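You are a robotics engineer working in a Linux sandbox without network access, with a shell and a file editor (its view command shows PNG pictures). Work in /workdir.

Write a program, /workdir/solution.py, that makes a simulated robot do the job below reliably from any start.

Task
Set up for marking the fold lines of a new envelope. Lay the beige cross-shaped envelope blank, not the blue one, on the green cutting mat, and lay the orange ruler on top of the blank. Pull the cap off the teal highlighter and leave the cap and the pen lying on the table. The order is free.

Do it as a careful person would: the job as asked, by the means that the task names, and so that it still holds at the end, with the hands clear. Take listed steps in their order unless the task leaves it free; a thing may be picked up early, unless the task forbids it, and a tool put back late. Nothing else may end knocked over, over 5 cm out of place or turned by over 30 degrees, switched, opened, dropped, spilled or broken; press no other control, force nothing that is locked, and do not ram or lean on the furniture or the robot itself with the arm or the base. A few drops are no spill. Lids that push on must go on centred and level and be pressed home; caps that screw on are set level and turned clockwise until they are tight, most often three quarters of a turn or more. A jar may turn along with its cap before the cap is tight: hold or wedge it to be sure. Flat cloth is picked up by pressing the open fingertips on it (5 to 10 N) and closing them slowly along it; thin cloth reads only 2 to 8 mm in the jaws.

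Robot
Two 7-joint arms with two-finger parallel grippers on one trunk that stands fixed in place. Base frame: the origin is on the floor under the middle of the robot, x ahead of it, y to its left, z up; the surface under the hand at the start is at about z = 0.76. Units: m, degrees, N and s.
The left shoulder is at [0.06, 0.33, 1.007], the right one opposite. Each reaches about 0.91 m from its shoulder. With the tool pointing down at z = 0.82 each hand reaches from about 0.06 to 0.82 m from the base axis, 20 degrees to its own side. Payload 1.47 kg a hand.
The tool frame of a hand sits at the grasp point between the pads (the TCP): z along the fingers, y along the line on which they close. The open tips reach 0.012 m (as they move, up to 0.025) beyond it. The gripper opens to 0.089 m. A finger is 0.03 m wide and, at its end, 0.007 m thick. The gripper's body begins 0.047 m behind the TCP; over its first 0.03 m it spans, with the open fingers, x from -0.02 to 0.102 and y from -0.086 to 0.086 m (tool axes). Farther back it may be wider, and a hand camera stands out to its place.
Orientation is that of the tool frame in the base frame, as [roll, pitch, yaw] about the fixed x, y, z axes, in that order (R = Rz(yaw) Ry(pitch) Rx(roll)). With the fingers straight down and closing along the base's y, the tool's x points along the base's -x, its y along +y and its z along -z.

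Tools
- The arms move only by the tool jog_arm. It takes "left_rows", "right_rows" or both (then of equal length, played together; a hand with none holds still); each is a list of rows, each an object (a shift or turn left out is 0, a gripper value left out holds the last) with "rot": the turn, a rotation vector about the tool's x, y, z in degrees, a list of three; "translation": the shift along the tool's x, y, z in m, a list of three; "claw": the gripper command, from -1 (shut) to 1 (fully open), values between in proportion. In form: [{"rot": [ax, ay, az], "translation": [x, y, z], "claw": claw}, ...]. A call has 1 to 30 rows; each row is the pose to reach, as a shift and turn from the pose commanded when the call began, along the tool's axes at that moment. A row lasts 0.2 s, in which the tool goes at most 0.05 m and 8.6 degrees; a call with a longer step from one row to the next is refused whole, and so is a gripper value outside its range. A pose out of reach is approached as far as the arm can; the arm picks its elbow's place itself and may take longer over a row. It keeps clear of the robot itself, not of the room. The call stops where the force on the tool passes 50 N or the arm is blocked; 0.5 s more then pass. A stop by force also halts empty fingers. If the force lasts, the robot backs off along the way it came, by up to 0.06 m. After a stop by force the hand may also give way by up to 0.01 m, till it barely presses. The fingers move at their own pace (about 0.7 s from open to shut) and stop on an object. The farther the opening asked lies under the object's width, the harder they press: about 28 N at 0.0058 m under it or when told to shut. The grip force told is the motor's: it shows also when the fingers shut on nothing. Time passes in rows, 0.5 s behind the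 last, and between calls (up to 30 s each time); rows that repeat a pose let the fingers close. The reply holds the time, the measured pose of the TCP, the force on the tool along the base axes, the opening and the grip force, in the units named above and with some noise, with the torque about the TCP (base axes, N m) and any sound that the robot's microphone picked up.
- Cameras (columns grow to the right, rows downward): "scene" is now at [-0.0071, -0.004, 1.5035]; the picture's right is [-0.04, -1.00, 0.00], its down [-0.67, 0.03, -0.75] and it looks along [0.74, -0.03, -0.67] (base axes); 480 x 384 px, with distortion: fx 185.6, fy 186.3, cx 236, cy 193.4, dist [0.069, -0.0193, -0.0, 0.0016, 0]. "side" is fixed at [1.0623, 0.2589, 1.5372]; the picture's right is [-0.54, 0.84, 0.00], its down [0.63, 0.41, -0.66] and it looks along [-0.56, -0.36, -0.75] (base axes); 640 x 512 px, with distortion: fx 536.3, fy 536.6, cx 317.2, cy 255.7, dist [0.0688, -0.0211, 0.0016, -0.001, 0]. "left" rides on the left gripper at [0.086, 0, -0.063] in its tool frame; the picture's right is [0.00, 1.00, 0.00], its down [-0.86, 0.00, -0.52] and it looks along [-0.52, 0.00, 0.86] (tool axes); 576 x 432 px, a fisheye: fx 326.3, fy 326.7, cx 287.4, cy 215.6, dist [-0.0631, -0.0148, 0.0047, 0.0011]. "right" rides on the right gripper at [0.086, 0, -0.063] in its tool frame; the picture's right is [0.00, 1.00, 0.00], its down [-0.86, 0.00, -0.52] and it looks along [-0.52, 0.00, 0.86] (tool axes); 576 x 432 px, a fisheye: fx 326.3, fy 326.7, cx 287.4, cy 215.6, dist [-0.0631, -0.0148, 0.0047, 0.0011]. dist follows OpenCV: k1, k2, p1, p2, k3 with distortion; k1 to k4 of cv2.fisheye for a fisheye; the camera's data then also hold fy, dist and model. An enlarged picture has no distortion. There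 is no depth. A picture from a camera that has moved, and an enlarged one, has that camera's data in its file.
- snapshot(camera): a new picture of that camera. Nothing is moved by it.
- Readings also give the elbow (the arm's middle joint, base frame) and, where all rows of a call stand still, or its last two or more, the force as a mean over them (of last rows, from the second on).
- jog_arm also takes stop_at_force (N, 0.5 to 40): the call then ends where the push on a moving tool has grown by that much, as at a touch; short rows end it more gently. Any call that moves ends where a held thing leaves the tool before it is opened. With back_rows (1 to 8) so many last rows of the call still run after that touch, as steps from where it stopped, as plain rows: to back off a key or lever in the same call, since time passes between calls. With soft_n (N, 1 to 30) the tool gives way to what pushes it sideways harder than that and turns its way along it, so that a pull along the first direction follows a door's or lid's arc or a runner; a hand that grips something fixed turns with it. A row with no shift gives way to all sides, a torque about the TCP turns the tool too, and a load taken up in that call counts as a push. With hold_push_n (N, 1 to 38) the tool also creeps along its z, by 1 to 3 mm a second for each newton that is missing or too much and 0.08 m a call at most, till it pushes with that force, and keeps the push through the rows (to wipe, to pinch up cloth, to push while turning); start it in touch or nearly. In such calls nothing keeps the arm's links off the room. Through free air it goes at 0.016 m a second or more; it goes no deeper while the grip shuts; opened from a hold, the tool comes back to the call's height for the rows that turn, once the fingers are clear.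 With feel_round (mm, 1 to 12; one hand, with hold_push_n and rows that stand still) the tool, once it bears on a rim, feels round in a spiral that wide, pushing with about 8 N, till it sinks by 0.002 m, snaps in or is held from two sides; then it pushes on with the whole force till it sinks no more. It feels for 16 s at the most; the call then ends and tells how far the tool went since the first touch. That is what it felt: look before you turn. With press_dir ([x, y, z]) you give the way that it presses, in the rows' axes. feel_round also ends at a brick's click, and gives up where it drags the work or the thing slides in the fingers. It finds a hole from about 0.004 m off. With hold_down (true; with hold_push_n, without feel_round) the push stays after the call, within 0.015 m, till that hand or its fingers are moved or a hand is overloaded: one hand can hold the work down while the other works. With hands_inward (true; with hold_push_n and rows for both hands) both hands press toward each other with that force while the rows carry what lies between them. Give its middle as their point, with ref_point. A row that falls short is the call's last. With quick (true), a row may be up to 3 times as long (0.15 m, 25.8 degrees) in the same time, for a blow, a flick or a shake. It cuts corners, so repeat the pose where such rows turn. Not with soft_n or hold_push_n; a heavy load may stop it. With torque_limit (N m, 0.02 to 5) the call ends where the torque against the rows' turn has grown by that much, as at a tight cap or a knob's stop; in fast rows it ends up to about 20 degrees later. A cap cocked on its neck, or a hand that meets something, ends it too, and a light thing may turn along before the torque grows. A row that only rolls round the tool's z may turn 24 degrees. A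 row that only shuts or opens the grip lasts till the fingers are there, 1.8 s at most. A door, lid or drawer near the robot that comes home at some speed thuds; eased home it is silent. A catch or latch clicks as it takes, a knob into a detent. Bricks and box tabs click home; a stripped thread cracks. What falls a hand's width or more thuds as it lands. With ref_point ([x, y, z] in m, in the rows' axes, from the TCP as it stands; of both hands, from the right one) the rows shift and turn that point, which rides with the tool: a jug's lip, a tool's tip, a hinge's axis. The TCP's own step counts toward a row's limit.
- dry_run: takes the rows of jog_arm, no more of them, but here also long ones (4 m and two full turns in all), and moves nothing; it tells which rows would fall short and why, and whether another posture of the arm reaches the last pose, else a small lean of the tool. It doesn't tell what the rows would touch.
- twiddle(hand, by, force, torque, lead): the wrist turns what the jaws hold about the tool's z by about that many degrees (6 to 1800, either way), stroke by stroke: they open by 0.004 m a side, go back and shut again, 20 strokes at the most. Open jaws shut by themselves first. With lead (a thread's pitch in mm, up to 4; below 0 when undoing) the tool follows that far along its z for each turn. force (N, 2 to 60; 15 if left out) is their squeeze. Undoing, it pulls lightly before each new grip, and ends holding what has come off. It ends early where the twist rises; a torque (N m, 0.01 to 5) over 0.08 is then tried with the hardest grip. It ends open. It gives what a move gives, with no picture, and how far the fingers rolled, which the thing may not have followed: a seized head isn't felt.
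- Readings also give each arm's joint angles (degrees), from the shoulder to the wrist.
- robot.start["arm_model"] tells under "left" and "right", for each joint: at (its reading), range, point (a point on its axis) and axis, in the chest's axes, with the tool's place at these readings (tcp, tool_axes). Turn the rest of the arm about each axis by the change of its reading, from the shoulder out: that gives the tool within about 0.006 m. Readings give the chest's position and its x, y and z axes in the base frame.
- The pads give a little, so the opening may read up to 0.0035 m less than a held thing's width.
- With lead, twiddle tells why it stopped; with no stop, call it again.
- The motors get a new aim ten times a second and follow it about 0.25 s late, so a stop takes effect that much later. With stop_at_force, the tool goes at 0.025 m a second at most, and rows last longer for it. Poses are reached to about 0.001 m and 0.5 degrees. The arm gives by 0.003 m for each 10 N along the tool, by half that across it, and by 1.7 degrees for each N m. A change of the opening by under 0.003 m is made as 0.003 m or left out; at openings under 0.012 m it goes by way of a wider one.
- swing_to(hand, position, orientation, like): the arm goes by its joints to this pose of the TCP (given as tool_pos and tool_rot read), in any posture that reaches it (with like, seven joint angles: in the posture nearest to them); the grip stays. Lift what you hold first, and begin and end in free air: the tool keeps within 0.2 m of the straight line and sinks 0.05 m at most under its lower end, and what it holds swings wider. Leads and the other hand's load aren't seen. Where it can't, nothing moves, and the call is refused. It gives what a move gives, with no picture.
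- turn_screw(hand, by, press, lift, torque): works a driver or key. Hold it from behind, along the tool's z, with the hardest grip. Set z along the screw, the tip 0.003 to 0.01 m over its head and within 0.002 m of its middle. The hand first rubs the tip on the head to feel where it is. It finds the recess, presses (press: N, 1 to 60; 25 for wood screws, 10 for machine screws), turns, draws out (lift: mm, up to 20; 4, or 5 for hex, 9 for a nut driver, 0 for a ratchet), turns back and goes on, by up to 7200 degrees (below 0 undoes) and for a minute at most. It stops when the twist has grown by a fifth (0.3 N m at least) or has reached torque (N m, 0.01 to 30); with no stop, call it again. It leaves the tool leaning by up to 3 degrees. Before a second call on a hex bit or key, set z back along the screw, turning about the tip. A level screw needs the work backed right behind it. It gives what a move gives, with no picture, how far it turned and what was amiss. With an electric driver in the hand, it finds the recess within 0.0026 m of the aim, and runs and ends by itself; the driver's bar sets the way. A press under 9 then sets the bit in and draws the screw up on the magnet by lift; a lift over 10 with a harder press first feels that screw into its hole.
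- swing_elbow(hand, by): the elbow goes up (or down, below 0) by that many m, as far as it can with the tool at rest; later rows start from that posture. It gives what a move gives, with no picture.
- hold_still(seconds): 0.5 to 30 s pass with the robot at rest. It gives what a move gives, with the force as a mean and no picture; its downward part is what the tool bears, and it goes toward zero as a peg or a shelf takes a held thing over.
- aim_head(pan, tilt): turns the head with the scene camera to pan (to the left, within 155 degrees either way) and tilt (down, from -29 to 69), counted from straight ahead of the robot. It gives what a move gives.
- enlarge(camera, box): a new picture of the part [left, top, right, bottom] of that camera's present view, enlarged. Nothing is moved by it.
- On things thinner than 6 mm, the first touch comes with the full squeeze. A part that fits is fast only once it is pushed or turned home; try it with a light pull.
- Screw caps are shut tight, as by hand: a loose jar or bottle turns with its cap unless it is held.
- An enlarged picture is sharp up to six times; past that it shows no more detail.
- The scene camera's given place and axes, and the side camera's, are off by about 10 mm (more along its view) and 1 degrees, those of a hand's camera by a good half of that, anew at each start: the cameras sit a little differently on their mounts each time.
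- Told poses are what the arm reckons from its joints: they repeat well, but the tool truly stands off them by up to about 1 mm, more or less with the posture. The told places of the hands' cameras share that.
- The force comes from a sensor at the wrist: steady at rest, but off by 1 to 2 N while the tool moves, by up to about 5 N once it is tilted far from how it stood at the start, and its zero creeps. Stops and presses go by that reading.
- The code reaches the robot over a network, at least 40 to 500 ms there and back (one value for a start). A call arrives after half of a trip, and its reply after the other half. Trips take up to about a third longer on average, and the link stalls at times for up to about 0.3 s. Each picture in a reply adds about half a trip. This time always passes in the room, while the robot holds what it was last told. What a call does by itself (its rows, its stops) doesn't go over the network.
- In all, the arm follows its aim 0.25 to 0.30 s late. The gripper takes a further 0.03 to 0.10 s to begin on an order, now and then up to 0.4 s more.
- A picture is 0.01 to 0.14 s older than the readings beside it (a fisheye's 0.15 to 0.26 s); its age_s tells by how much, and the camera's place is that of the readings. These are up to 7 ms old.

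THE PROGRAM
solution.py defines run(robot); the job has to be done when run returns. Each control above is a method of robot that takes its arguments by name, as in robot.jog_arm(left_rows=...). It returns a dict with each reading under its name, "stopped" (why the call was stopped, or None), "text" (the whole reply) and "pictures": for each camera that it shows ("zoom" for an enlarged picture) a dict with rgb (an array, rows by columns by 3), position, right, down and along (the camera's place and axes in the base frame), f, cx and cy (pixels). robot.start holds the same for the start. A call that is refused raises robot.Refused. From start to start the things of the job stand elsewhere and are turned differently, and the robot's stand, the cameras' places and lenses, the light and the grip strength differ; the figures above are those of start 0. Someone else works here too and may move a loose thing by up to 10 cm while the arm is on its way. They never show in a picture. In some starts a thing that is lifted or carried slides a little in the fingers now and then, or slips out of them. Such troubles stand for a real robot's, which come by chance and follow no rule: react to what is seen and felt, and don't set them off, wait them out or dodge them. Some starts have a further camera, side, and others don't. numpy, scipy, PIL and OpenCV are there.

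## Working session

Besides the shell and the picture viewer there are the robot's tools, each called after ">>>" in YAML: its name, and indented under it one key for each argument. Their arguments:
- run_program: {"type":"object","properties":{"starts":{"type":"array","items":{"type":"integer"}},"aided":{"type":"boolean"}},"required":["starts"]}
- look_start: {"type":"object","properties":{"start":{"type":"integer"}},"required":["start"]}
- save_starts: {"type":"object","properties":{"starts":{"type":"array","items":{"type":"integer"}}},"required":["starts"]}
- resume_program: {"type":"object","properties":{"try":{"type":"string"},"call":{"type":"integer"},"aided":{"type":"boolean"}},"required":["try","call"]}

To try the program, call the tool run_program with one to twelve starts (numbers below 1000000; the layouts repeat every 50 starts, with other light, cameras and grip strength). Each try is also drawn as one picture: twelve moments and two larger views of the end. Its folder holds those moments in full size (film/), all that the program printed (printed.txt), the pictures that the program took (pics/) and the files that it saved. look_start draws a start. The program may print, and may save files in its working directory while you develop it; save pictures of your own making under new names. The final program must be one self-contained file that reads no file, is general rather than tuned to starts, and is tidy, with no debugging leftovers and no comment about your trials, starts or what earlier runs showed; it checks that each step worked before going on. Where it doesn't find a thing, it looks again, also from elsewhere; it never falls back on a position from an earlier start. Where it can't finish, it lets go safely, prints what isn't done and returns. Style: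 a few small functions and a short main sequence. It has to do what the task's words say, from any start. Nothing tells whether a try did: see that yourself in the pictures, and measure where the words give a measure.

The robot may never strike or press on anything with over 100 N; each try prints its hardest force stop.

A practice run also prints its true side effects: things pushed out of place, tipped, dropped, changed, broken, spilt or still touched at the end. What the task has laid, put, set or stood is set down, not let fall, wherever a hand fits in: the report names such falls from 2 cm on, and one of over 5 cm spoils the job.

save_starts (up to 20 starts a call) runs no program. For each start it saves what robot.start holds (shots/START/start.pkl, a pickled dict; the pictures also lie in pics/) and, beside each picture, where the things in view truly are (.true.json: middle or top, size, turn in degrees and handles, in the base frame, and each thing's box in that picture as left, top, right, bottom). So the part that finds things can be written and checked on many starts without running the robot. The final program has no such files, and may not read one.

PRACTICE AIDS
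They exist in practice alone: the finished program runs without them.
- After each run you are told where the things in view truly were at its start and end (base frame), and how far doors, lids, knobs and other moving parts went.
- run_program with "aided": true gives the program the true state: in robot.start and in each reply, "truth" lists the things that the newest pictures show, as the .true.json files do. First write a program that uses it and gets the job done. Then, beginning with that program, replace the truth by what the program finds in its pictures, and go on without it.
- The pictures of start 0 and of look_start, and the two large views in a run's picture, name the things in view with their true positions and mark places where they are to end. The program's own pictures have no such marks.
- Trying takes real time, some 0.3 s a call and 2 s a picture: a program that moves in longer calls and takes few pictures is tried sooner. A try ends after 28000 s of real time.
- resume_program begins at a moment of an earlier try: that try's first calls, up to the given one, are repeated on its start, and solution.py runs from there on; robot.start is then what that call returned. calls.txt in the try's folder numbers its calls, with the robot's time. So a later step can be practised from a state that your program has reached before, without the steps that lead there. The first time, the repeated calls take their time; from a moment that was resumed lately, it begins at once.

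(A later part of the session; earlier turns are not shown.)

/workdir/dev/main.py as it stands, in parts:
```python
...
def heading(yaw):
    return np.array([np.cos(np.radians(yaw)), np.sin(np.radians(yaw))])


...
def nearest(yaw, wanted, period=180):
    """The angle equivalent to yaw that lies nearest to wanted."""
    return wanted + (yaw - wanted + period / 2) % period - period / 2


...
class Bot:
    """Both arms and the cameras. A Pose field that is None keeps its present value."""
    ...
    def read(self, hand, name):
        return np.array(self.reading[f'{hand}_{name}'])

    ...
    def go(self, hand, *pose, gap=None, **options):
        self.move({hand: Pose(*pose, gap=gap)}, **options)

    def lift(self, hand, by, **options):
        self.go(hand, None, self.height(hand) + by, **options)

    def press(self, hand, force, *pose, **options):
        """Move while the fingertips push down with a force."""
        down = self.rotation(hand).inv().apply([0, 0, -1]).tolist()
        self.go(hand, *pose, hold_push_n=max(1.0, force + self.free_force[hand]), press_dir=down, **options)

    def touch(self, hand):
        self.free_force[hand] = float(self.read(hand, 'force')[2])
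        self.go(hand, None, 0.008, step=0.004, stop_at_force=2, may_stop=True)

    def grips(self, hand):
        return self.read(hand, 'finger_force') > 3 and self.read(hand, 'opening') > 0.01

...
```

>>> resume_program:
  try: "016_start24"
  call: 56
  aided: true

```text
start 24: the program ran to its end; ended at 238 s after 96 calls; force stops 0; side effects: none; picture: runs/019_start24/film.png
truly, at the start (base frame, m): envelope blank middle [0.454, 0.267, 0.761], its own corners [[0.325, 0.338, 0.76], [0.307, 0.254, 0.76], [0.592, 0.2, 0.765], [0.607, 0.272, 0.765]], 100% lying open; green mat top [0.45, 0.001, 0.762], turned 0.0 degrees; ruler middle [0.755, -0.266, 0.761], turned -180.0 degrees; highlighter middle [0.42, -0.23, 0.768], turned -89.0 degrees; cutting mat middle [0.45, 0.0, 0.761], turned 0.0 degrees; highlighter cap middle [0.419, -0.183, 0.769], turned 91.0 degrees; glue nozzle middle [0.733, -0.34, 0.935], turned to 0.0 degrees (shut 0.0, open 180.0); long thin paper wedge middle [0.697, 0.169, 0.76], its own corners [[0.653, 0.192, 0.76], [0.649, 0.179, 0.76], [0.744, 0.151, 0.76], [0.743, 0.155, 0.76]], 100% lying open; long wide paper wedge middle [0.71, 0.176, 0.76], its own corners [[0.666, 0.208, 0.761], [0.653, 0.194, 0.76], [0.76, 0.151, 0.761], [0.666, 0.208, 0.761]], 100% lying open; finished envelope middle [0.617, -0.441, 0.761], its own corners [[0.505, -0.406, 0.76], [0.511, -0.492, 0.76], [0.594, -0.48, 0.761], [0.589, -0.406, 0.761]], 52% lying open; glue bottle middle [0.733, -0.34, 0.842], turned -90.0 degrees; paper scrap middle [0.731, 0.172, 0.76], its own corners [[0.725, 0.176, 0.76], [0.725, 0.176, 0.76], [0.733, 0.167, 0.76], [0.733, 0.178, 0.76]], 100% lying open; paper scrap middle [0.729, 0.192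, 0.76], its own corners [[0.722, 0.196, 0.76], [0.714, 0.187, 0.76], [0.74, 0.193, 0.76], [0.74, 0.193, 0.76]], 100% lying open; paper strip middle [0.731, 0.184, 0.76], its own corners [[0.703, 0.184, 0.76], [0.703, 0.184, 0.76], [0.754, 0.184, 0.76], [0.738, 0.191, 0.76]], 100% lying open; right table drawer middle [0.437, -0.37, 0.664], slid to 0.0 (shut 0.0, open 0.31); paper strip middle [0.736, 0.216, 0.76], its own corners [[0.716, 0.233, 0.76], [0.743, 0.192, 0.76], [0.758, 0.201, 0.76], [0.727, 0.239, 0.76]], 100% lying open
truly, at the end (base frame, m): envelope blank middle [0.447, -0.005, 0.763], its own corners [[0.305, 0.038, 0.763], [0.305, -0.048, 0.763], [0.595, -0.042, 0.763], [0.595, 0.032, 0.763]], 100% lying open; green mat top [0.45, 0.0, 0.762], turned 0.0 degrees; ruler middle [0.848, -0.267, 0.762], turned -178.0 degrees; highlighter middle [0.42, -0.23, 0.768], turned -89.0 degrees; bone folder middle [0.825, -0.375, 0.763], turned -8.0 degrees; rubber stamp middle [1.025, -0.21, 0.774], turned -82.0 degrees; glue bottle middle [0.733, -0.34, 0.842], turned -90.0 degrees; eraser middle [0.975, -0.4, 0.765], turned -70.0 degrees; pencil middle [0.84, -0.432, 0.764], turned -4.0 degrees; pen pot middle [1.08, -0.33, 0.809], turned -90.0 degrees; ink pad middle [1.05, -0.1, 0.766], turned -90.0 degrees; ink pad lid middle [1.052, -0.1, 0.774], turned to -0.0 degrees (shut 0.0, open 125.0); paper strip middle [0.87, -0.023, 0.76], its own corners [[0.862, 0.0, 0.76], [0.864, -0.046, 0.76], [0.877, -0.046, 0.76], [0.875, 0.0, 0.76]], 100% lying open; finished envelope middle [0.617, -0.441, 0.761], its own corners [[0.505, -0.406, 0.76], [0.511, -0.492, 0.76], [0.594, -0.48, 0.761], [0.589, -0.406, 0.761]], 52% lying open; paper scrap middle [1.02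, 0.05, 0.76], its own corners [[1.016, 0.061, 0.76], [1.016, 0.037, 0.76], [1.027, 0.052, 0.76], [1.027, 0.052, 0.76]], 100% lying open; envelope blank middle [0.964, -0.615, 0.764], its own corners [[0.823, -0.572, 0.764], [0.823, -0.658, 0.764], [1.113, -0.652, 0.764], [1.113, -0.578, 0.764]], 100% lying open
truly, parts that move: glue nozzle turns from 0 (shut) to 180 (open) degrees: 0 at the start, 0 to 0 on the way, 0 at the end; right table drawer slides from 0 (shut) to 310 (open) mm: 0 at the start, 0 to 0 on the way, 0 at the end; ink pad lid turns from 0 (shut) to 125 (open) degrees: -0 at the start, -0 to -0 on the way, -0 at the end
0.0271: 27.3 5.5 L 5.6 0.77 | 27.6 0.0 | 27.3 0.3 | 27.3 6.4 L 6.5 0.769 | 27.3 0.0 | 27.3 0.2 | 
0.0268: 27.6 0.4 | 27.3 6.3 L 6.0 0.769 | 27.3 1.7 | 27.3 0.6 | 27.3 1.3 | 26.8 9.9 L 9.6 0.769 | 
0.0265: 27.3 4.9 L 5.0 0.77 | 27.3 1.4 | 27.3 1.7 | 27.3 1.5 | 27.3 1.7 | 26.8 0.0 | 
0.0261: 26.0 1.2 | 26.5 0.3 | 27.3 5.3 L 5.8 0.771 | 27.3 5.5 L 5.5 0.769 | 27.3 2.1 | 27.3 3.2 | 
0.0256: 25.5 0.4 | 26.0 0.4 | 26.5 0.7 | 25.5 0.0 | 26.0 0.5 | 26.0 0.6 | 
0.025: 16.4 1.8 | 25.5 0.1 | 15.6 0.2 | 24.7 0.1 | 25.2 1.1 | 25.2 0.1 |
```

```bash
cd /workdir; cat > dev/e9.py <<'EOF'

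SIDE = [0.0]
def tool_rotation(yaw, lean):
    return Rotation.from_euler('ZXY', [yaw, SIDE[0], 180 - lean], degrees=True)

def run(robot):
    bot = Bot(robot); h = 'right'; bot.turns[h] = (nearest(bot.turns[h][0], -180, 360), bot.turns[h][1])
    y = bot.turns[h][0]
    M = lambda: round(float(bot.read(h, 'moment')[:2] @ heading(y)), 2)
    for gap in (0.057, 0.048, 0.039):
        bot.press(h, 3, gap=gap, wait=2, may_stop=True)
    for push in (4, 9):
      for side in (-1, -.5, 0, .5, 1):
        SIDE[0] = side
        bot.go(h, None, .034, gap=.042, wait=2); print(push, side, 'M0', M(), end=': '); bot.touch(h)
        bot.press(h, 3, gap=.037, wait=2)
        for k in range(5):
            bot.press(h, push, gap=0.0315, wait=3, may_stop=True)
            if k == 0: print('M', M(), bot.read(h, 'force')[2], end=' | ')
            bot.press(h, push, gap=.0269, wait=1, may_stop=True)
            print(round(1000 * bot.read(h, 'opening'), 1), bot.read(h, 'finger_force'), end=' | ')
        print()
EOF
cat dev/main.py dev/e9.py > solution.py
```

```text
(no output)
```

>>> resume_program:
  try: "016_start24"
  call: 56

```text
start 24: the program ran to its end; ended at 298 s after 133 calls; force stops 0; side effects: ruler is still touched; picture: runs/020_start24/film.png
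truly, at the start (base frame, m): envelope blank middle [0.454, 0.267, 0.761], its own corners [[0.325, 0.338, 0.76], [0.307, 0.254, 0.76], [0.592, 0.2, 0.765], [0.607, 0.272, 0.765]], 100% lying open; green mat top [0.45, 0.001, 0.762], turned 0.0 degrees; ruler middle [0.755, -0.266, 0.761], turned -180.0 degrees; highlighter middle [0.42, -0.23, 0.768], turned -89.0 degrees; cutting mat middle [0.45, 0.0, 0.761], turned 0.0 degrees; highlighter cap middle [0.419, -0.183, 0.769], turned 91.0 degrees; glue nozzle middle [0.733, -0.34, 0.935], turned to 0.0 degrees (shut 0.0, open 180.0); long thin paper wedge middle [0.697, 0.169, 0.76], its own corners [[0.653, 0.192, 0.76], [0.649, 0.179, 0.76], [0.744, 0.151, 0.76], [0.743, 0.155, 0.76]], 100% lying open; long wide paper wedge middle [0.71, 0.176, 0.76], its own corners [[0.666, 0.208, 0.761], [0.653, 0.194, 0.76], [0.76, 0.151, 0.761], [0.666, 0.208, 0.761]], 100% lying open; finished envelope middle [0.617, -0.441, 0.761], its own corners [[0.505, -0.406, 0.76], [0.511, -0.492, 0.76], [0.594, -0.48, 0.761], [0.589, -0.406, 0.761]], 52% lying open; glue bottle middle [0.733, -0.34, 0.842], turned -90.0 degrees; paper scrap middle [0.731, 0.172, 0.76], its own corners [[0.725, 0.176, 0.76], [0.725, 0.176, 0.76], [0.733, 0.167, 0.76], [0.733, 0.178, 0.76]], 100% lying open; paper scrap middle [0.729, 0.192, 0.76], its own corners [[0.722, 0.196, 0.76], [0.714, 0.187, 0.76], [0.74, 0.193, 0.76], [0.74, 0.193, 0.76]], 100% lying open; paper strip middle [0.731, 0.184, 0.76], its own corners [[0.703, 0.184, 0.76], [0.703, 0.184, 0.76], [0.754, 0.184, 0.76], [0.738, 0.191, 0.76]], 100% lying open; right table drawer middle [0.437, -0.37, 0.664], slid to 0.0 (shut 0.0, open 0.31); paper strip middle [0.736, 0.216, 0.76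], its own corners [[0.716, 0.233, 0.76], [0.743, 0.192, 0.76], [0.758, 0.201, 0.76], [0.727, 0.239, 0.76]], 100% lying open
truly, at the end (base frame, m): envelope blank middle [0.447, -0.005, 0.763], its own corners [[0.305, 0.038, 0.763], [0.305, -0.048, 0.763], [0.595, -0.042, 0.763], [0.595, 0.032, 0.763]], 100% lying open; green mat top [0.45, 0.0, 0.762], turned 0.0 degrees; ruler middle [0.852, -0.255, 0.762], turned 174.0 degrees; highlighter middle [0.42, -0.23, 0.768], turned -89.0 degrees; rubber stamp middle [1.025, -0.21, 0.774], turned -82.0 degrees; bone folder middle [0.825, -0.375, 0.763], turned -8.0 degrees; eraser middle [0.975, -0.4, 0.765], turned -70.0 degrees; glue bottle middle [0.739, -0.341, 0.843], turned -90.0 degrees; pencil middle [0.84, -0.432, 0.764], turned -4.0 degrees; pen pot middle [1.08, -0.33, 0.809], turned -90.0 degrees; ink pad middle [1.05, -0.1, 0.766], turned -90.0 degrees; ink pad lid middle [1.052, -0.1, 0.774], turned to -0.0 degrees (shut 0.0, open 125.0); paper strip middle [0.87, -0.023, 0.76], its own corners [[0.862, 0.0, 0.76], [0.864, -0.046, 0.76], [0.877, -0.046, 0.76], [0.875, 0.0, 0.76]], 100% lying open; paper scrap middle [1.02, 0.05, 0.76], its own corners [[1.016, 0.061, 0.76], [1.016, 0.037, 0.76], [1.027, 0.052, 0.76], [1.027, 0.052, 0.76]], 100% lying open; finished envelope middle [0.617, -0.441, 0.761], its own corners [[0.505, -0.406, 0.76], [0.511, -0.492, 0.76], [0.594, -0.48, 0.761], [0.589, -0.406, 0.761]], 52% lying open; envelope blank middle [0.964, -0.615, 0.764], its own corners [[0.823, -0.572, 0.764], [0.823, -0.658, 0.764], [1.113, -0.652, 0.764], [1.113, -0.578, 0.764]], 100% lying open
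truly, parts that move: glue nozzle turns from 0 (shut) to 180 (open) degrees: 0 at the start, 0 to 0 on the way, 0 at the end; right table drawer slides from 0 (shut) to 310 (open) mm: 0 at the start, 0 to 0 on the way, 0 at the end; ink pad lid turns from 0 (shut) to 125 (open) degrees: -0 at the start, -0 to -0 on the way, -0 at the end
4 -1 M0 -0.09: M 0.01 4.0 | 27.3 1.1 | 27.6 0.1 | 27.3 1.2 | 27.3 0.3 | 27.3 0.9 | 
4 -0.5 M0 -0.07: M 0.06 4.2 | 27.3 1.1 | 27.3 0.7 | 27.6 1.0 | 27.3 1.4 | 27.3 0.7 | 
4 0 M0 -0.1: M -0.11 4.6 | 27.3 1.9 | 27.3 0.6 | 27.3 1.6 | 27.3 6.6 | 27.3 2.1 | 
4 0.5 M0 -0.11: M -0.26 4.5 | 27.3 1.2 | 27.6 0.1 | 27.3 1.7 | 27.3 0.2 | 27.6 0.3 | 
4 1 M0 -0.08: M -0.18 3.9 | 27.6 1.6 | 26.8 0.2 | 26.8 0.9 | 26.8 0.5 | 27.3 0.6 | 
9 -1 M0 -0.08: M 0.12 8.8 | 27.3 1.3 | 27.3 2.1 | 27.3 1.5 | 27.3 2.6 | 27.6 1.1 | 
9 -0.5 M0 -0.05: M 0.2 11.6 | 27.3 2.5 | 27.3 1.0 | 27.3 2.1 | 27.6 1.4 | 27.6 1.7 | 
9 0 M0 0.03: M -0.05 13.7 | 27.3 0.0 | 27.3 5.9 | 27.3 3.8 | 27.3 18.0 | 27.3 1.1 | 
9 0.5 M0 -0.06: M -0.19 17.7 | 27.3 8.0 | 27.3 4.7 | 27.3 4.9 | 28.1 2.7 | 27.3 4.4 | 
9 1 M0 -0.28: M -0.14 18.3 | 27.3 11.3 | 26.8 0.9 | 27.3 4.9 | 26.8 0.2 | 25.5 10.8 |
```

```bash
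cd /workdir; cat runs/016_start8/printed.txt; grep -n snapshot runs/016_start8/calls.txt; cat runs/016_start0/printed.txt; grep -n snapshot runs/016_start0/calls.txt
cat > dev/e9.py <<'EOF'

FIX = [False]
_row = Bot.row
def row(self, hand, state, gap):
    r = _row(self, hand, state, gap)
    if FIX[0]: r['rot'] = [0, 0, 0]
    return r
Bot.row = row
def run(robot):
    bot = Bot(robot); h = 'right'; bot.turns[h] = (nearest(bot.turns[h][0], -180, 360), bot.turns[h][1])
    y = bot.turns[h][0]
    M = lambda: round(float(bot.read(h, 'moment')[:2] @ heading(y)), 2)
    for gap in (0.057, 0.048, 0.039):
        bot.press(h, 3, gap=gap, wait=2, may_stop=True)
    for fix in (False, True):
      for push in (4, 8, 12):
        print(fix, push, end=': ')
        for k in range(8):
            FIX[0] = False
            bot.lift(h, .004, gap=.0315, wait=1, may_stop=True); m0 = M(); FIX[0] = fix
            bot.touch(h)
            bot.press(h, push, gap=0.0315, wait=3, may_stop=True); m = M()
            bot.press(h, push, gap=.0269, wait=1, may_stop=True); f = bot.read(h, 'finger_force')
            bot.lift(h, .012, step=.005, may_stop=True)
            print('%.2f' % (m - m0), f, 'L', bot.read(h, 'finger_force'), end=' | ')
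            bot.touch(h)
        print()
EOF
cat dev/main.py dev/e9.py > solution.py
```

```text
t11 m411,-15,0 b421,255,-11 r663,-152,39 p382,-242,90
 m[-12, 8]e[-1, -8]  land {'l': ([-17, 24], 79, 0)} b[-12, 2]e[5, -10] b[-10, 8]e[7, -4]
t48 m411,-16,0 b377,123,-1 r663,-152,39 p382,-242,89
  land {'l': ([-21, -69], 89, 0)} b[-12, 0]e[2, -11] b[-12, 4]e[2, -7]
t72 m411,-15,-1 b410,-20,0 r663,-152,39 p382,-242,89
  land {'r': ([0, 0], -141, -40)} r[-18, 20]e[0, 1] r[-24, 16]e[-6, -3] pinch 25s 6.3 b[-6, 16]e[9, 1]
t138 m411,-15,0 b414,-20,0 r416,-20,1 p382,-243,-89
  land {'l': ([-1, 52], 271, 20), 'r': ([1, -52], -269, 20)} p[-12, 30]e[0, 9] p[-10, 12]e[2, -9]
t171 m411,-15,0 b414,-20,0 r416,-21,1 p382,-332,-89 p387,-203,-89
All done.
9:9 18.3 s snapshot
12:12 22.6 s snapshot
15:15 27.5 s snapshot
31:31 56.0 s snapshot
34:34 60.3 s snapshot
43:43 81.2 s snapshot
46:46 85.8 s snapshot
66:66 119.2 s snapshot
77:77 147.7 s snapshot
78:78 148.3 s snapshot

t8 m489,0,0 b500,266,-12 r812,-96,-89 p460,-224,-89
 m[14, 0]e[3, 0]  land {'l': ([-15, 24], 78, 0)} b[10, -4]e[6, -5] b[10, -4]e[6, -5]
t41 m489,-1,0 b460,133,0 r812,-96,-89 p460,-224,-89
  land {'l': ([-19, -70], 90, 0)} b[12, -4]e[5, -3] b[10, -4]e[4, -3]
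t65 m489,0,0 b488,-2,1 r812,-96,-89 p460,-224,-89
  land {'r': ([35, 1], -179, -45)} r[20, -4]e[3, -5]
t87 m489,0,0 b488,-2,1 r742,-97,-89 p460,-223,-89
  land {'r': ([35, 0], -179, -35)} r[16, -12]e[0, -13]
t113 m489,0,0 b505,-1,1 r660,-96,90 p460,-224,-89
  land {'l': ([-36, 70], 271, 0)} b[8, 6]e[18, 6] b[8, 6]e[17, 6]
t132 m489,0,0 b471,2,0 r661,-96,90 p460,-224,-89
  land {'l': ([-17, -70], 90, 0)} b[12, -2]e[4, -2] b[12, -4]e[4, -3]
t153 m489,0,0 b505,0,0 r660,-96,-90 p460,-224,-89
  land {'l': ([-35, -71], 90, 0)} b[12, -2]e[22, -2] b[12, -2]e[22, -2]
t175 m489,0,0 b470,0,0 r661,-96,90 p460,-224,-89
  land {'r': ([0, 0], -90, -40)} r[14, -4]e[0, -4] r[14, -8]e[0, -8] pinch 22s 8.2 b[10, 0]e[1, 0]
t236 m490,0,0 b476,-2,0 r476,-2,1 p460,-224,-89
  land {'l': ([-1, 49], 271, 20), 'r': ([1, -49], -269, 20)} p[8, 12]e[-2, 10] p[10, 12]e[0, 10]
t269 m490,0,0 b476,-2,0 r476,-2,1 p458,-311,-89 p458,-186,-80
All done.
7:7 15.0 s snapshot
10:10 18.9 s snapshot
13:13 23.3 s snapshot
29:29 48.9 s snapshot
32:32 52.7 s snapshot
42:42 73.1 s snapshot
53:53 96.5 s snapshot
65:65 120.1 s snapshot
68:68 124.2 s snapshot
77:77 139.8 s snapshot
80:80 144.0 s snapshot
89:89 162.4 s snapshot
92:92 166.3 s snapshot
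101:101 183.4 s snapshot
104:104 187.4 s snapshot
125:125 220.6 s snapshot
136:136 245.9 s snapshot
137:137 246.4 s snapshot
```

>>> resume_program:
  try: "016_start8"
  call: 46

```text
start 8: the program ran to its end; ended at 541 s after 291 calls; force stops 0; side effects: ruler is still touched; picture: runs/021_start8/film.png
truly, at the start (base frame, m): envelope blank middle [0.404, 0.267, 0.761], its own corners [[0.275, 0.338, 0.76], [0.257, 0.254, 0.76], [0.542, 0.2, 0.765], [0.557, 0.272, 0.765]], 100% lying open; green mat top [0.4, 0.001, 0.762], turned 0.0 degrees; ruler middle [0.645, -0.133, 0.761], turned 39.0 degrees; highlighter middle [0.37, -0.23, 0.768], turned -89.0 degrees; long thin paper wedge middle [0.647, 0.169, 0.76], its own corners [[0.603, 0.192, 0.76], [0.599, 0.179, 0.76], [0.694, 0.151, 0.76], [0.693, 0.155, 0.76]], 100% lying open; long wide paper wedge middle [0.66, 0.176, 0.76], its own corners [[0.616, 0.208, 0.761], [0.603, 0.194, 0.76], [0.71, 0.151, 0.761], [0.616, 0.208, 0.761]], 100% lying open; paper scrap middle [0.679, 0.192, 0.76], its own corners [[0.672, 0.196, 0.76], [0.664, 0.187, 0.76], [0.69, 0.193, 0.76], [0.69, 0.193, 0.76]], 100% lying open; paper strip middle [0.681, 0.184, 0.76], its own corners [[0.653, 0.184, 0.76], [0.653, 0.184, 0.76], [0.704, 0.184, 0.76], [0.688, 0.191, 0.76]], 100% lying open; paper strip middle [0.686, 0.216, 0.76], its own corners [[0.666, 0.233, 0.76], [0.693, 0.192, 0.76], [0.708, 0.201, 0.76], [0.677, 0.239, 0.76]], 100% lying open; highlighter cap middle [0.369, -0.183, 0.769], turned 91.0 degrees; paper scrap middle [0.708, 0.172, 0.76], its own corners [[0.697, 0.174, 0.76], [0.703, 0.166, 0.76], [0.703, 0.166, 0.76], [0.716, 0.174, 0.76]], 100% lying open; short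 paper wedge middle [0.722, 0.185, 0.76], its own corners [[0.704, 0.198, 0.76], [0.692, 0.187, 0.761], [0.746, 0.177, 0.761], [0.704, 0.198, 0.76]], 100% lying open; paper strip middle [0.729, 0.155, 0.76], its own corners [[0.712, 0.16, 0.76], [0.71, 0.151, 0.76], [0.746, 0.152, 0.76], [0.746, 0.157, 0.76]], 100% lying open; glue nozzle middle [0.683, -0.34, 0.935], turned to 0.0 degrees (shut 0.0, open 180.0); chrysanthemum spray middle [0.666, 0.276, 0.782], turned -90.0 degrees; chrysanthemum spray middle [0.687, 0.247, 0.78], turned -90.0 degrees
truly, at the end (base frame, m): envelope blank middle [0.395, -0.005, 0.763], its own corners [[0.252, 0.036, 0.763], [0.253, -0.05, 0.763], [0.544, -0.04, 0.763], [0.543, 0.034, 0.763]], 100% lying open; green mat top [0.4, 0.001, 0.762], turned 0.0 degrees; ruler middle [0.633, -0.138, 0.762], turned 34.0 degrees; highlighter middle [0.37, -0.23, 0.768], turned -89.0 degrees; paper strip middle [0.82, -0.023, 0.76], its own corners [[0.812, 0.0, 0.76], [0.814, -0.046, 0.76], [0.827, -0.046, 0.76], [0.825, 0.0, 0.76]], 100% lying open; glue bottle middle [0.683, -0.34, 0.842], turned -90.0 degrees; glue nozzle middle [0.683, -0.34, 0.935], turned to 0.0 degrees (shut 0.0, open 180.0); bone folder middle [0.775, -0.375, 0.763], turned -8.0 degrees; cutting mat middle [0.4, 0.0, 0.761], turned 0.0 degrees; highlighter cap middle [0.369, -0.183, 0.769], turned 91.0 degrees; paper strip middle [0.729, 0.155, 0.76], its own corners [[0.712, 0.16, 0.76], [0.71, 0.151, 0.76], [0.746, 0.152, 0.76], [0.746, 0.157, 0.76]], 100% lying open; long thin paper wedge middle [0.647, 0.169, 0.76], its own corners [[0.603, 0.192, 0.76], [0.599, 0.179, 0.76], [0.694, 0.151, 0.76], [0.693, 0.155, 0.76]], 100% lying open; paper scrap middle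 [0.681, 0.172, 0.76], its own corners [[0.675, 0.176, 0.76], [0.675, 0.176, 0.76], [0.683, 0.167, 0.76], [0.683, 0.178, 0.76]], 100% lying open; paper scrap middle [0.708, 0.172, 0.76], its own corners [[0.697, 0.174, 0.76], [0.703, 0.166, 0.76], [0.703, 0.166, 0.76], [0.716, 0.174, 0.76]], 100% lying open; long wide paper wedge middle [0.66, 0.176, 0.76], its own corners [[0.616, 0.208, 0.761], [0.603, 0.194, 0.76], [0.71, 0.151, 0.761], [0.616, 0.208, 0.761]], 100% lying open; paper strip middle [0.681, 0.184, 0.76], its own corners [[0.653, 0.184, 0.76], [0.653, 0.184, 0.76], [0.704, 0.184, 0.76], [0.688, 0.191, 0.76]], 100% lying open
truly, parts that move: glue nozzle turns from 0 (shut) to 180 (open) degrees: 0 at the start, 0 to 0 on the way, 0 at the end; right table drawer slides from 0 (shut) to 310 (open) mm: 0 at the start, 0 to 0 on the way, 0 at the end; left table drawer slides from 0 (shut) to 310 (open) mm: 0 at the start, 0 to 0 on the way, 0 at the end
False 4: -0.02 0.4 L 0.1 | -0.07 6.0 L 6.1 | -0.11 1.6 L 1.5 | 0.01 6.7 L 6.1 | -0.06 0.7 L 0.1 | -0.12 0.3 L 0.1 | -0.02 6.1 L 5.8 | -0.12 5.2 L 5.3 | 
False 8: -0.06 6.0 L 5.0 | -0.22 1.1 L 0.9 | -0.01 1.8 L 0.0 | 0.06 6.4 L 6.2 | -0.09 5.3 L 4.8 | 0.01 4.9 L 5.4 | -0.12 0.6 L 0.1 | -0.07 0.8 L 0.8 | 
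False 12: -0.08 6.2 L 4.9 | -0.13 5.1 L 5.1 | -0.06 5.4 L 4.5 | -0.06 5.8 L 4.5 | -0.16 4.9 L 4.9 | -0.17 5.0 L 4.3 | -0.07 4.8 L 5.0 | -0.12 5.6 L 4.2 | 
True 4: -0.05 0.1 L 0.1 | -0.05 6.3 L 5.9 | -0.08 1.8 L 1.1 | -0.05 6.7 L 6.1 | 0.11 6.0 L 6.1 | -0.02 1.1 L 0.0 | -0.09 5.9 L 6.4 | -0.10 1.5 L 0.1 | 
True 8: -0.07 6.5 L 7.0 | -0.05 7.2 L 7.1 | 0.01 0.9 L 0.7 | -0.01 0.9 L 0.1 | -0.10 0.3 L 0.1 | 0.02 5.6 L 5.5 | -0.08 6.0 L 5.5 | -0.09 5.6 L 4.9 | 
True 12: -0.13 0.0 L 0.0 | -0.08 5.9 L 5.6 | -0.15 5.0 L 5.2 | -0.07 5.3 L 4.7 | -0.23 4.5 L 3.9 | -0.14 5.1 L 4.3 | -0.11 2.5 L 0.1 | -0.04 6.0 L 4.9 |
```

```bash
cd /workdir; cat > dev/e9.py <<'EOF'

def run(robot):
    bot = Bot(robot); h = 'right'; bot.turns[h] = (nearest(bot.turns[h][0], -180, 360), bot.turns[h][1])
    for gap in (0.057, 0.048, 0.039):
        bot.press(h, 3, gap=gap, wait=2, may_stop=True)
    for push, ask in ((12, .0265), (12, .026), (12, .025), (18, .0269), (18, .0262), (18, .025)):
        print(push, ask, end=': ')
        for k in range(7):
            bot.press(h, push, gap=0.0315, wait=3, may_stop=True); z = bot.read(h, 'force')[2]
            bot.press(h, push, gap=ask, wait=1, may_stop=True); f = bot.read(h, 'finger_force')
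            bot.lift(h, .014, step=.005, may_stop=True)
            print('z%d' % z, f, 'L', bot.read(h, 'finger_force'), round(1000 * bot.read(h, 'opening'), 1), end=' | ')
            if not bot.grips(h): bot.go(h, gap=.034)
            bot.touch(h)
        print()
EOF
cat dev/main.py dev/e9.py > solution.py
```

```text
(no output)
```

>>> resume_program:
  try: "016_start8"
  call: 46

```text
start 8: the program ran to its end; ended at 420 s after 208 calls; force stops 0; side effects: none; picture: runs/022_start8/film.png
truly, at the start (base frame, m): envelope blank middle [0.404, 0.267, 0.761], its own corners [[0.275, 0.338, 0.76], [0.257, 0.254, 0.76], [0.542, 0.2, 0.765], [0.557, 0.272, 0.765]], 100% lying open; green mat top [0.4, 0.001, 0.762], turned 0.0 degrees; ruler middle [0.645, -0.133, 0.761], turned 39.0 degrees; highlighter middle [0.37, -0.23, 0.768], turned -89.0 degrees; long thin paper wedge middle [0.647, 0.169, 0.76], its own corners [[0.603, 0.192, 0.76], [0.599, 0.179, 0.76], [0.694, 0.151, 0.76], [0.693, 0.155, 0.76]], 100% lying open; long wide paper wedge middle [0.66, 0.176, 0.76], its own corners [[0.616, 0.208, 0.761], [0.603, 0.194, 0.76], [0.71, 0.151, 0.761], [0.616, 0.208, 0.761]], 100% lying open; paper scrap middle [0.679, 0.192, 0.76], its own corners [[0.672, 0.196, 0.76], [0.664, 0.187, 0.76], [0.69, 0.193, 0.76], [0.69, 0.193, 0.76]], 100% lying open; paper strip middle [0.681, 0.184, 0.76], its own corners [[0.653, 0.184, 0.76], [0.653, 0.184, 0.76], [0.704, 0.184, 0.76], [0.688, 0.191, 0.76]], 100% lying open; paper strip middle [0.686, 0.216, 0.76], its own corners [[0.666, 0.233, 0.76], [0.693, 0.192, 0.76], [0.708, 0.201, 0.76], [0.677, 0.239, 0.76]], 100% lying open; highlighter cap middle [0.369, -0.183, 0.769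], turned 91.0 degrees; paper scrap middle [0.708, 0.172, 0.76], its own corners [[0.697, 0.174, 0.76], [0.703, 0.166, 0.76], [0.703, 0.166, 0.76], [0.716, 0.174, 0.76]], 100% lying open; short paper wedge middle [0.722, 0.185, 0.76], its own corners [[0.704, 0.198, 0.76], [0.692, 0.187, 0.761], [0.746, 0.177, 0.761], [0.704, 0.198, 0.76]], 100% lying open; paper strip middle [0.729, 0.155, 0.76], its own corners [[0.712, 0.16, 0.76], [0.71, 0.151, 0.76], [0.746, 0.152, 0.76], [0.746, 0.157, 0.76]], 100% lying open; glue nozzle middle [0.683, -0.34, 0.935], turned to 0.0 degrees (shut 0.0, open 180.0); chrysanthemum spray middle [0.666, 0.276, 0.782], turned -90.0 degrees; chrysanthemum spray middle [0.687, 0.247, 0.78], turned -90.0 degrees
truly, at the end (base frame, m): envelope blank middle [0.395, -0.005, 0.763], its own corners [[0.252, 0.036, 0.763], [0.253, -0.05, 0.763], [0.544, -0.04, 0.763], [0.543, 0.034, 0.763]], 100% lying open; green mat top [0.4, 0.001, 0.762], turned 0.0 degrees; ruler middle [0.665, -0.146, 0.762], turned 30.0 degrees; highlighter middle [0.37, -0.23, 0.768], turned -89.0 degrees; paper strip middle [0.82, -0.023, 0.76], its own corners [[0.812, 0.0, 0.76], [0.814, -0.046, 0.76], [0.827, -0.046, 0.76], [0.825, 0.0, 0.76]], 100% lying open; glue bottle middle [0.683, -0.34, 0.842], turned -90.0 degrees; bone folder middle [0.775, -0.375, 0.763], turned -8.0 degrees; glue nozzle middle [0.683, -0.34, 0.935], turned to 0.0 degrees (shut 0.0, open 180.0); paper strip middle [0.729, 0.155, 0.76], its own corners [[0.712, 0.16, 0.76], [0.71, 0.151, 0.76], [0.746, 0.152, 0.76], [0.746, 0.157, 0.76]], 100% lying open; rubber stamp middle [0.975, -0.21, 0.774], turned -82.0 degrees; paper scrap middle [0.708, 0.172, 0.76], its own corners [[0.697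, 0.174, 0.76], [0.703, 0.166, 0.76], [0.703, 0.166, 0.76], [0.716, 0.174, 0.76]], 100% lying open; paper scrap middle [0.681, 0.172, 0.76], its own corners [[0.675, 0.176, 0.76], [0.675, 0.176, 0.76], [0.683, 0.167, 0.76], [0.683, 0.178, 0.76]], 100% lying open; ink pad middle [1.0, -0.1, 0.766], turned -90.0 degrees; ink pad lid middle [1.002, -0.1, 0.774], turned to -0.0 degrees (shut 0.0, open 125.0); long thin paper wedge middle [0.647, 0.169, 0.76], its own corners [[0.603, 0.192, 0.76], [0.599, 0.179, 0.76], [0.694, 0.151, 0.76], [0.693, 0.155, 0.76]], 100% lying open; paper strip middle [0.681, 0.184, 0.76], its own corners [[0.653, 0.184, 0.76], [0.653, 0.184, 0.76], [0.704, 0.184, 0.76], [0.688, 0.191, 0.76]], 100% lying open
truly, parts that move: glue nozzle turns from 0 (shut) to 180 (open) degrees: 0 at the start, 0 to 0 on the way, 0 at the end; ink pad lid turns from 0 (shut) to 125 (open) degrees: -0 at the start, -0 to -0 on the way, -0 at the end
12 0.0265: z12 6.3 L 5.8 27.2 | z12 0.1 L 0.1 26.7 | z12 6.7 L 5.9 27.2 | z13 0.1 L 0.0 26.5 | z11 0.7 L 0.0 26.7 | z11 1.1 L 0.0 26.7 | z12 0.0 L 0.0 26.7 | 
12 0.026: z13 7.2 L 6.0 27.2 | z12 3.8 L 3.5 27.2 | z11 0.2 L 0.0 26.5 | z11 7.1 L 6.6 27.2 | z12 1.2 L 0.0 26.5 | z11 0.2 L 0.1 26.7 | z12 0.0 L 0.0 24.8 | 
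12 0.025: z13 3.6 L 0.2 25.3 | z13 0.1 L 0.0 24.5 | z12 0.2 L 0.2 24.8 | z12 0.0 L 0.1 25.3 | z12 0.0 L 0.1 25.3 | z12 0.5 L 0.0 24.5 | z12 0.2 L 0.0 24.8 | 
18 0.0269: z19 3.1 L 0.1 27.2 | z18 6.2 L 2.6 26.0 | z17 5.8 L 0.1 28.0 | z18 6.5 L 0.1 24.8 | z18 2.0 L 0.0 26.7 | z18 6.2 L 0.2 24.5 | z18 4.4 L 0.1 25.3 | 
18 0.0262: z18 4.9 L 0.1 25.3 | z18 5.4 L 0.4 25.3 | z16 3.9 L 0.0 26.0 | z18 6.9 L 0.5 24.5 | z19 6.5 L 0.0 24.5 | z19 7.0 L 0.0 24.5 | z18 0.2 L 0.1 26.0 | 
18 0.025: z18 17.9 L 0.0 27.5 | z17 16.0 L 0.0 24.8 | z17 17.7 L 0.4 24.8 | z18 17.2 L 0.1 24.8 | z19 17.4 L 0.0 24.8 | z17 16.8 L 0.1 24.8 | z17 15.9 L 0.3 20.5 |
```

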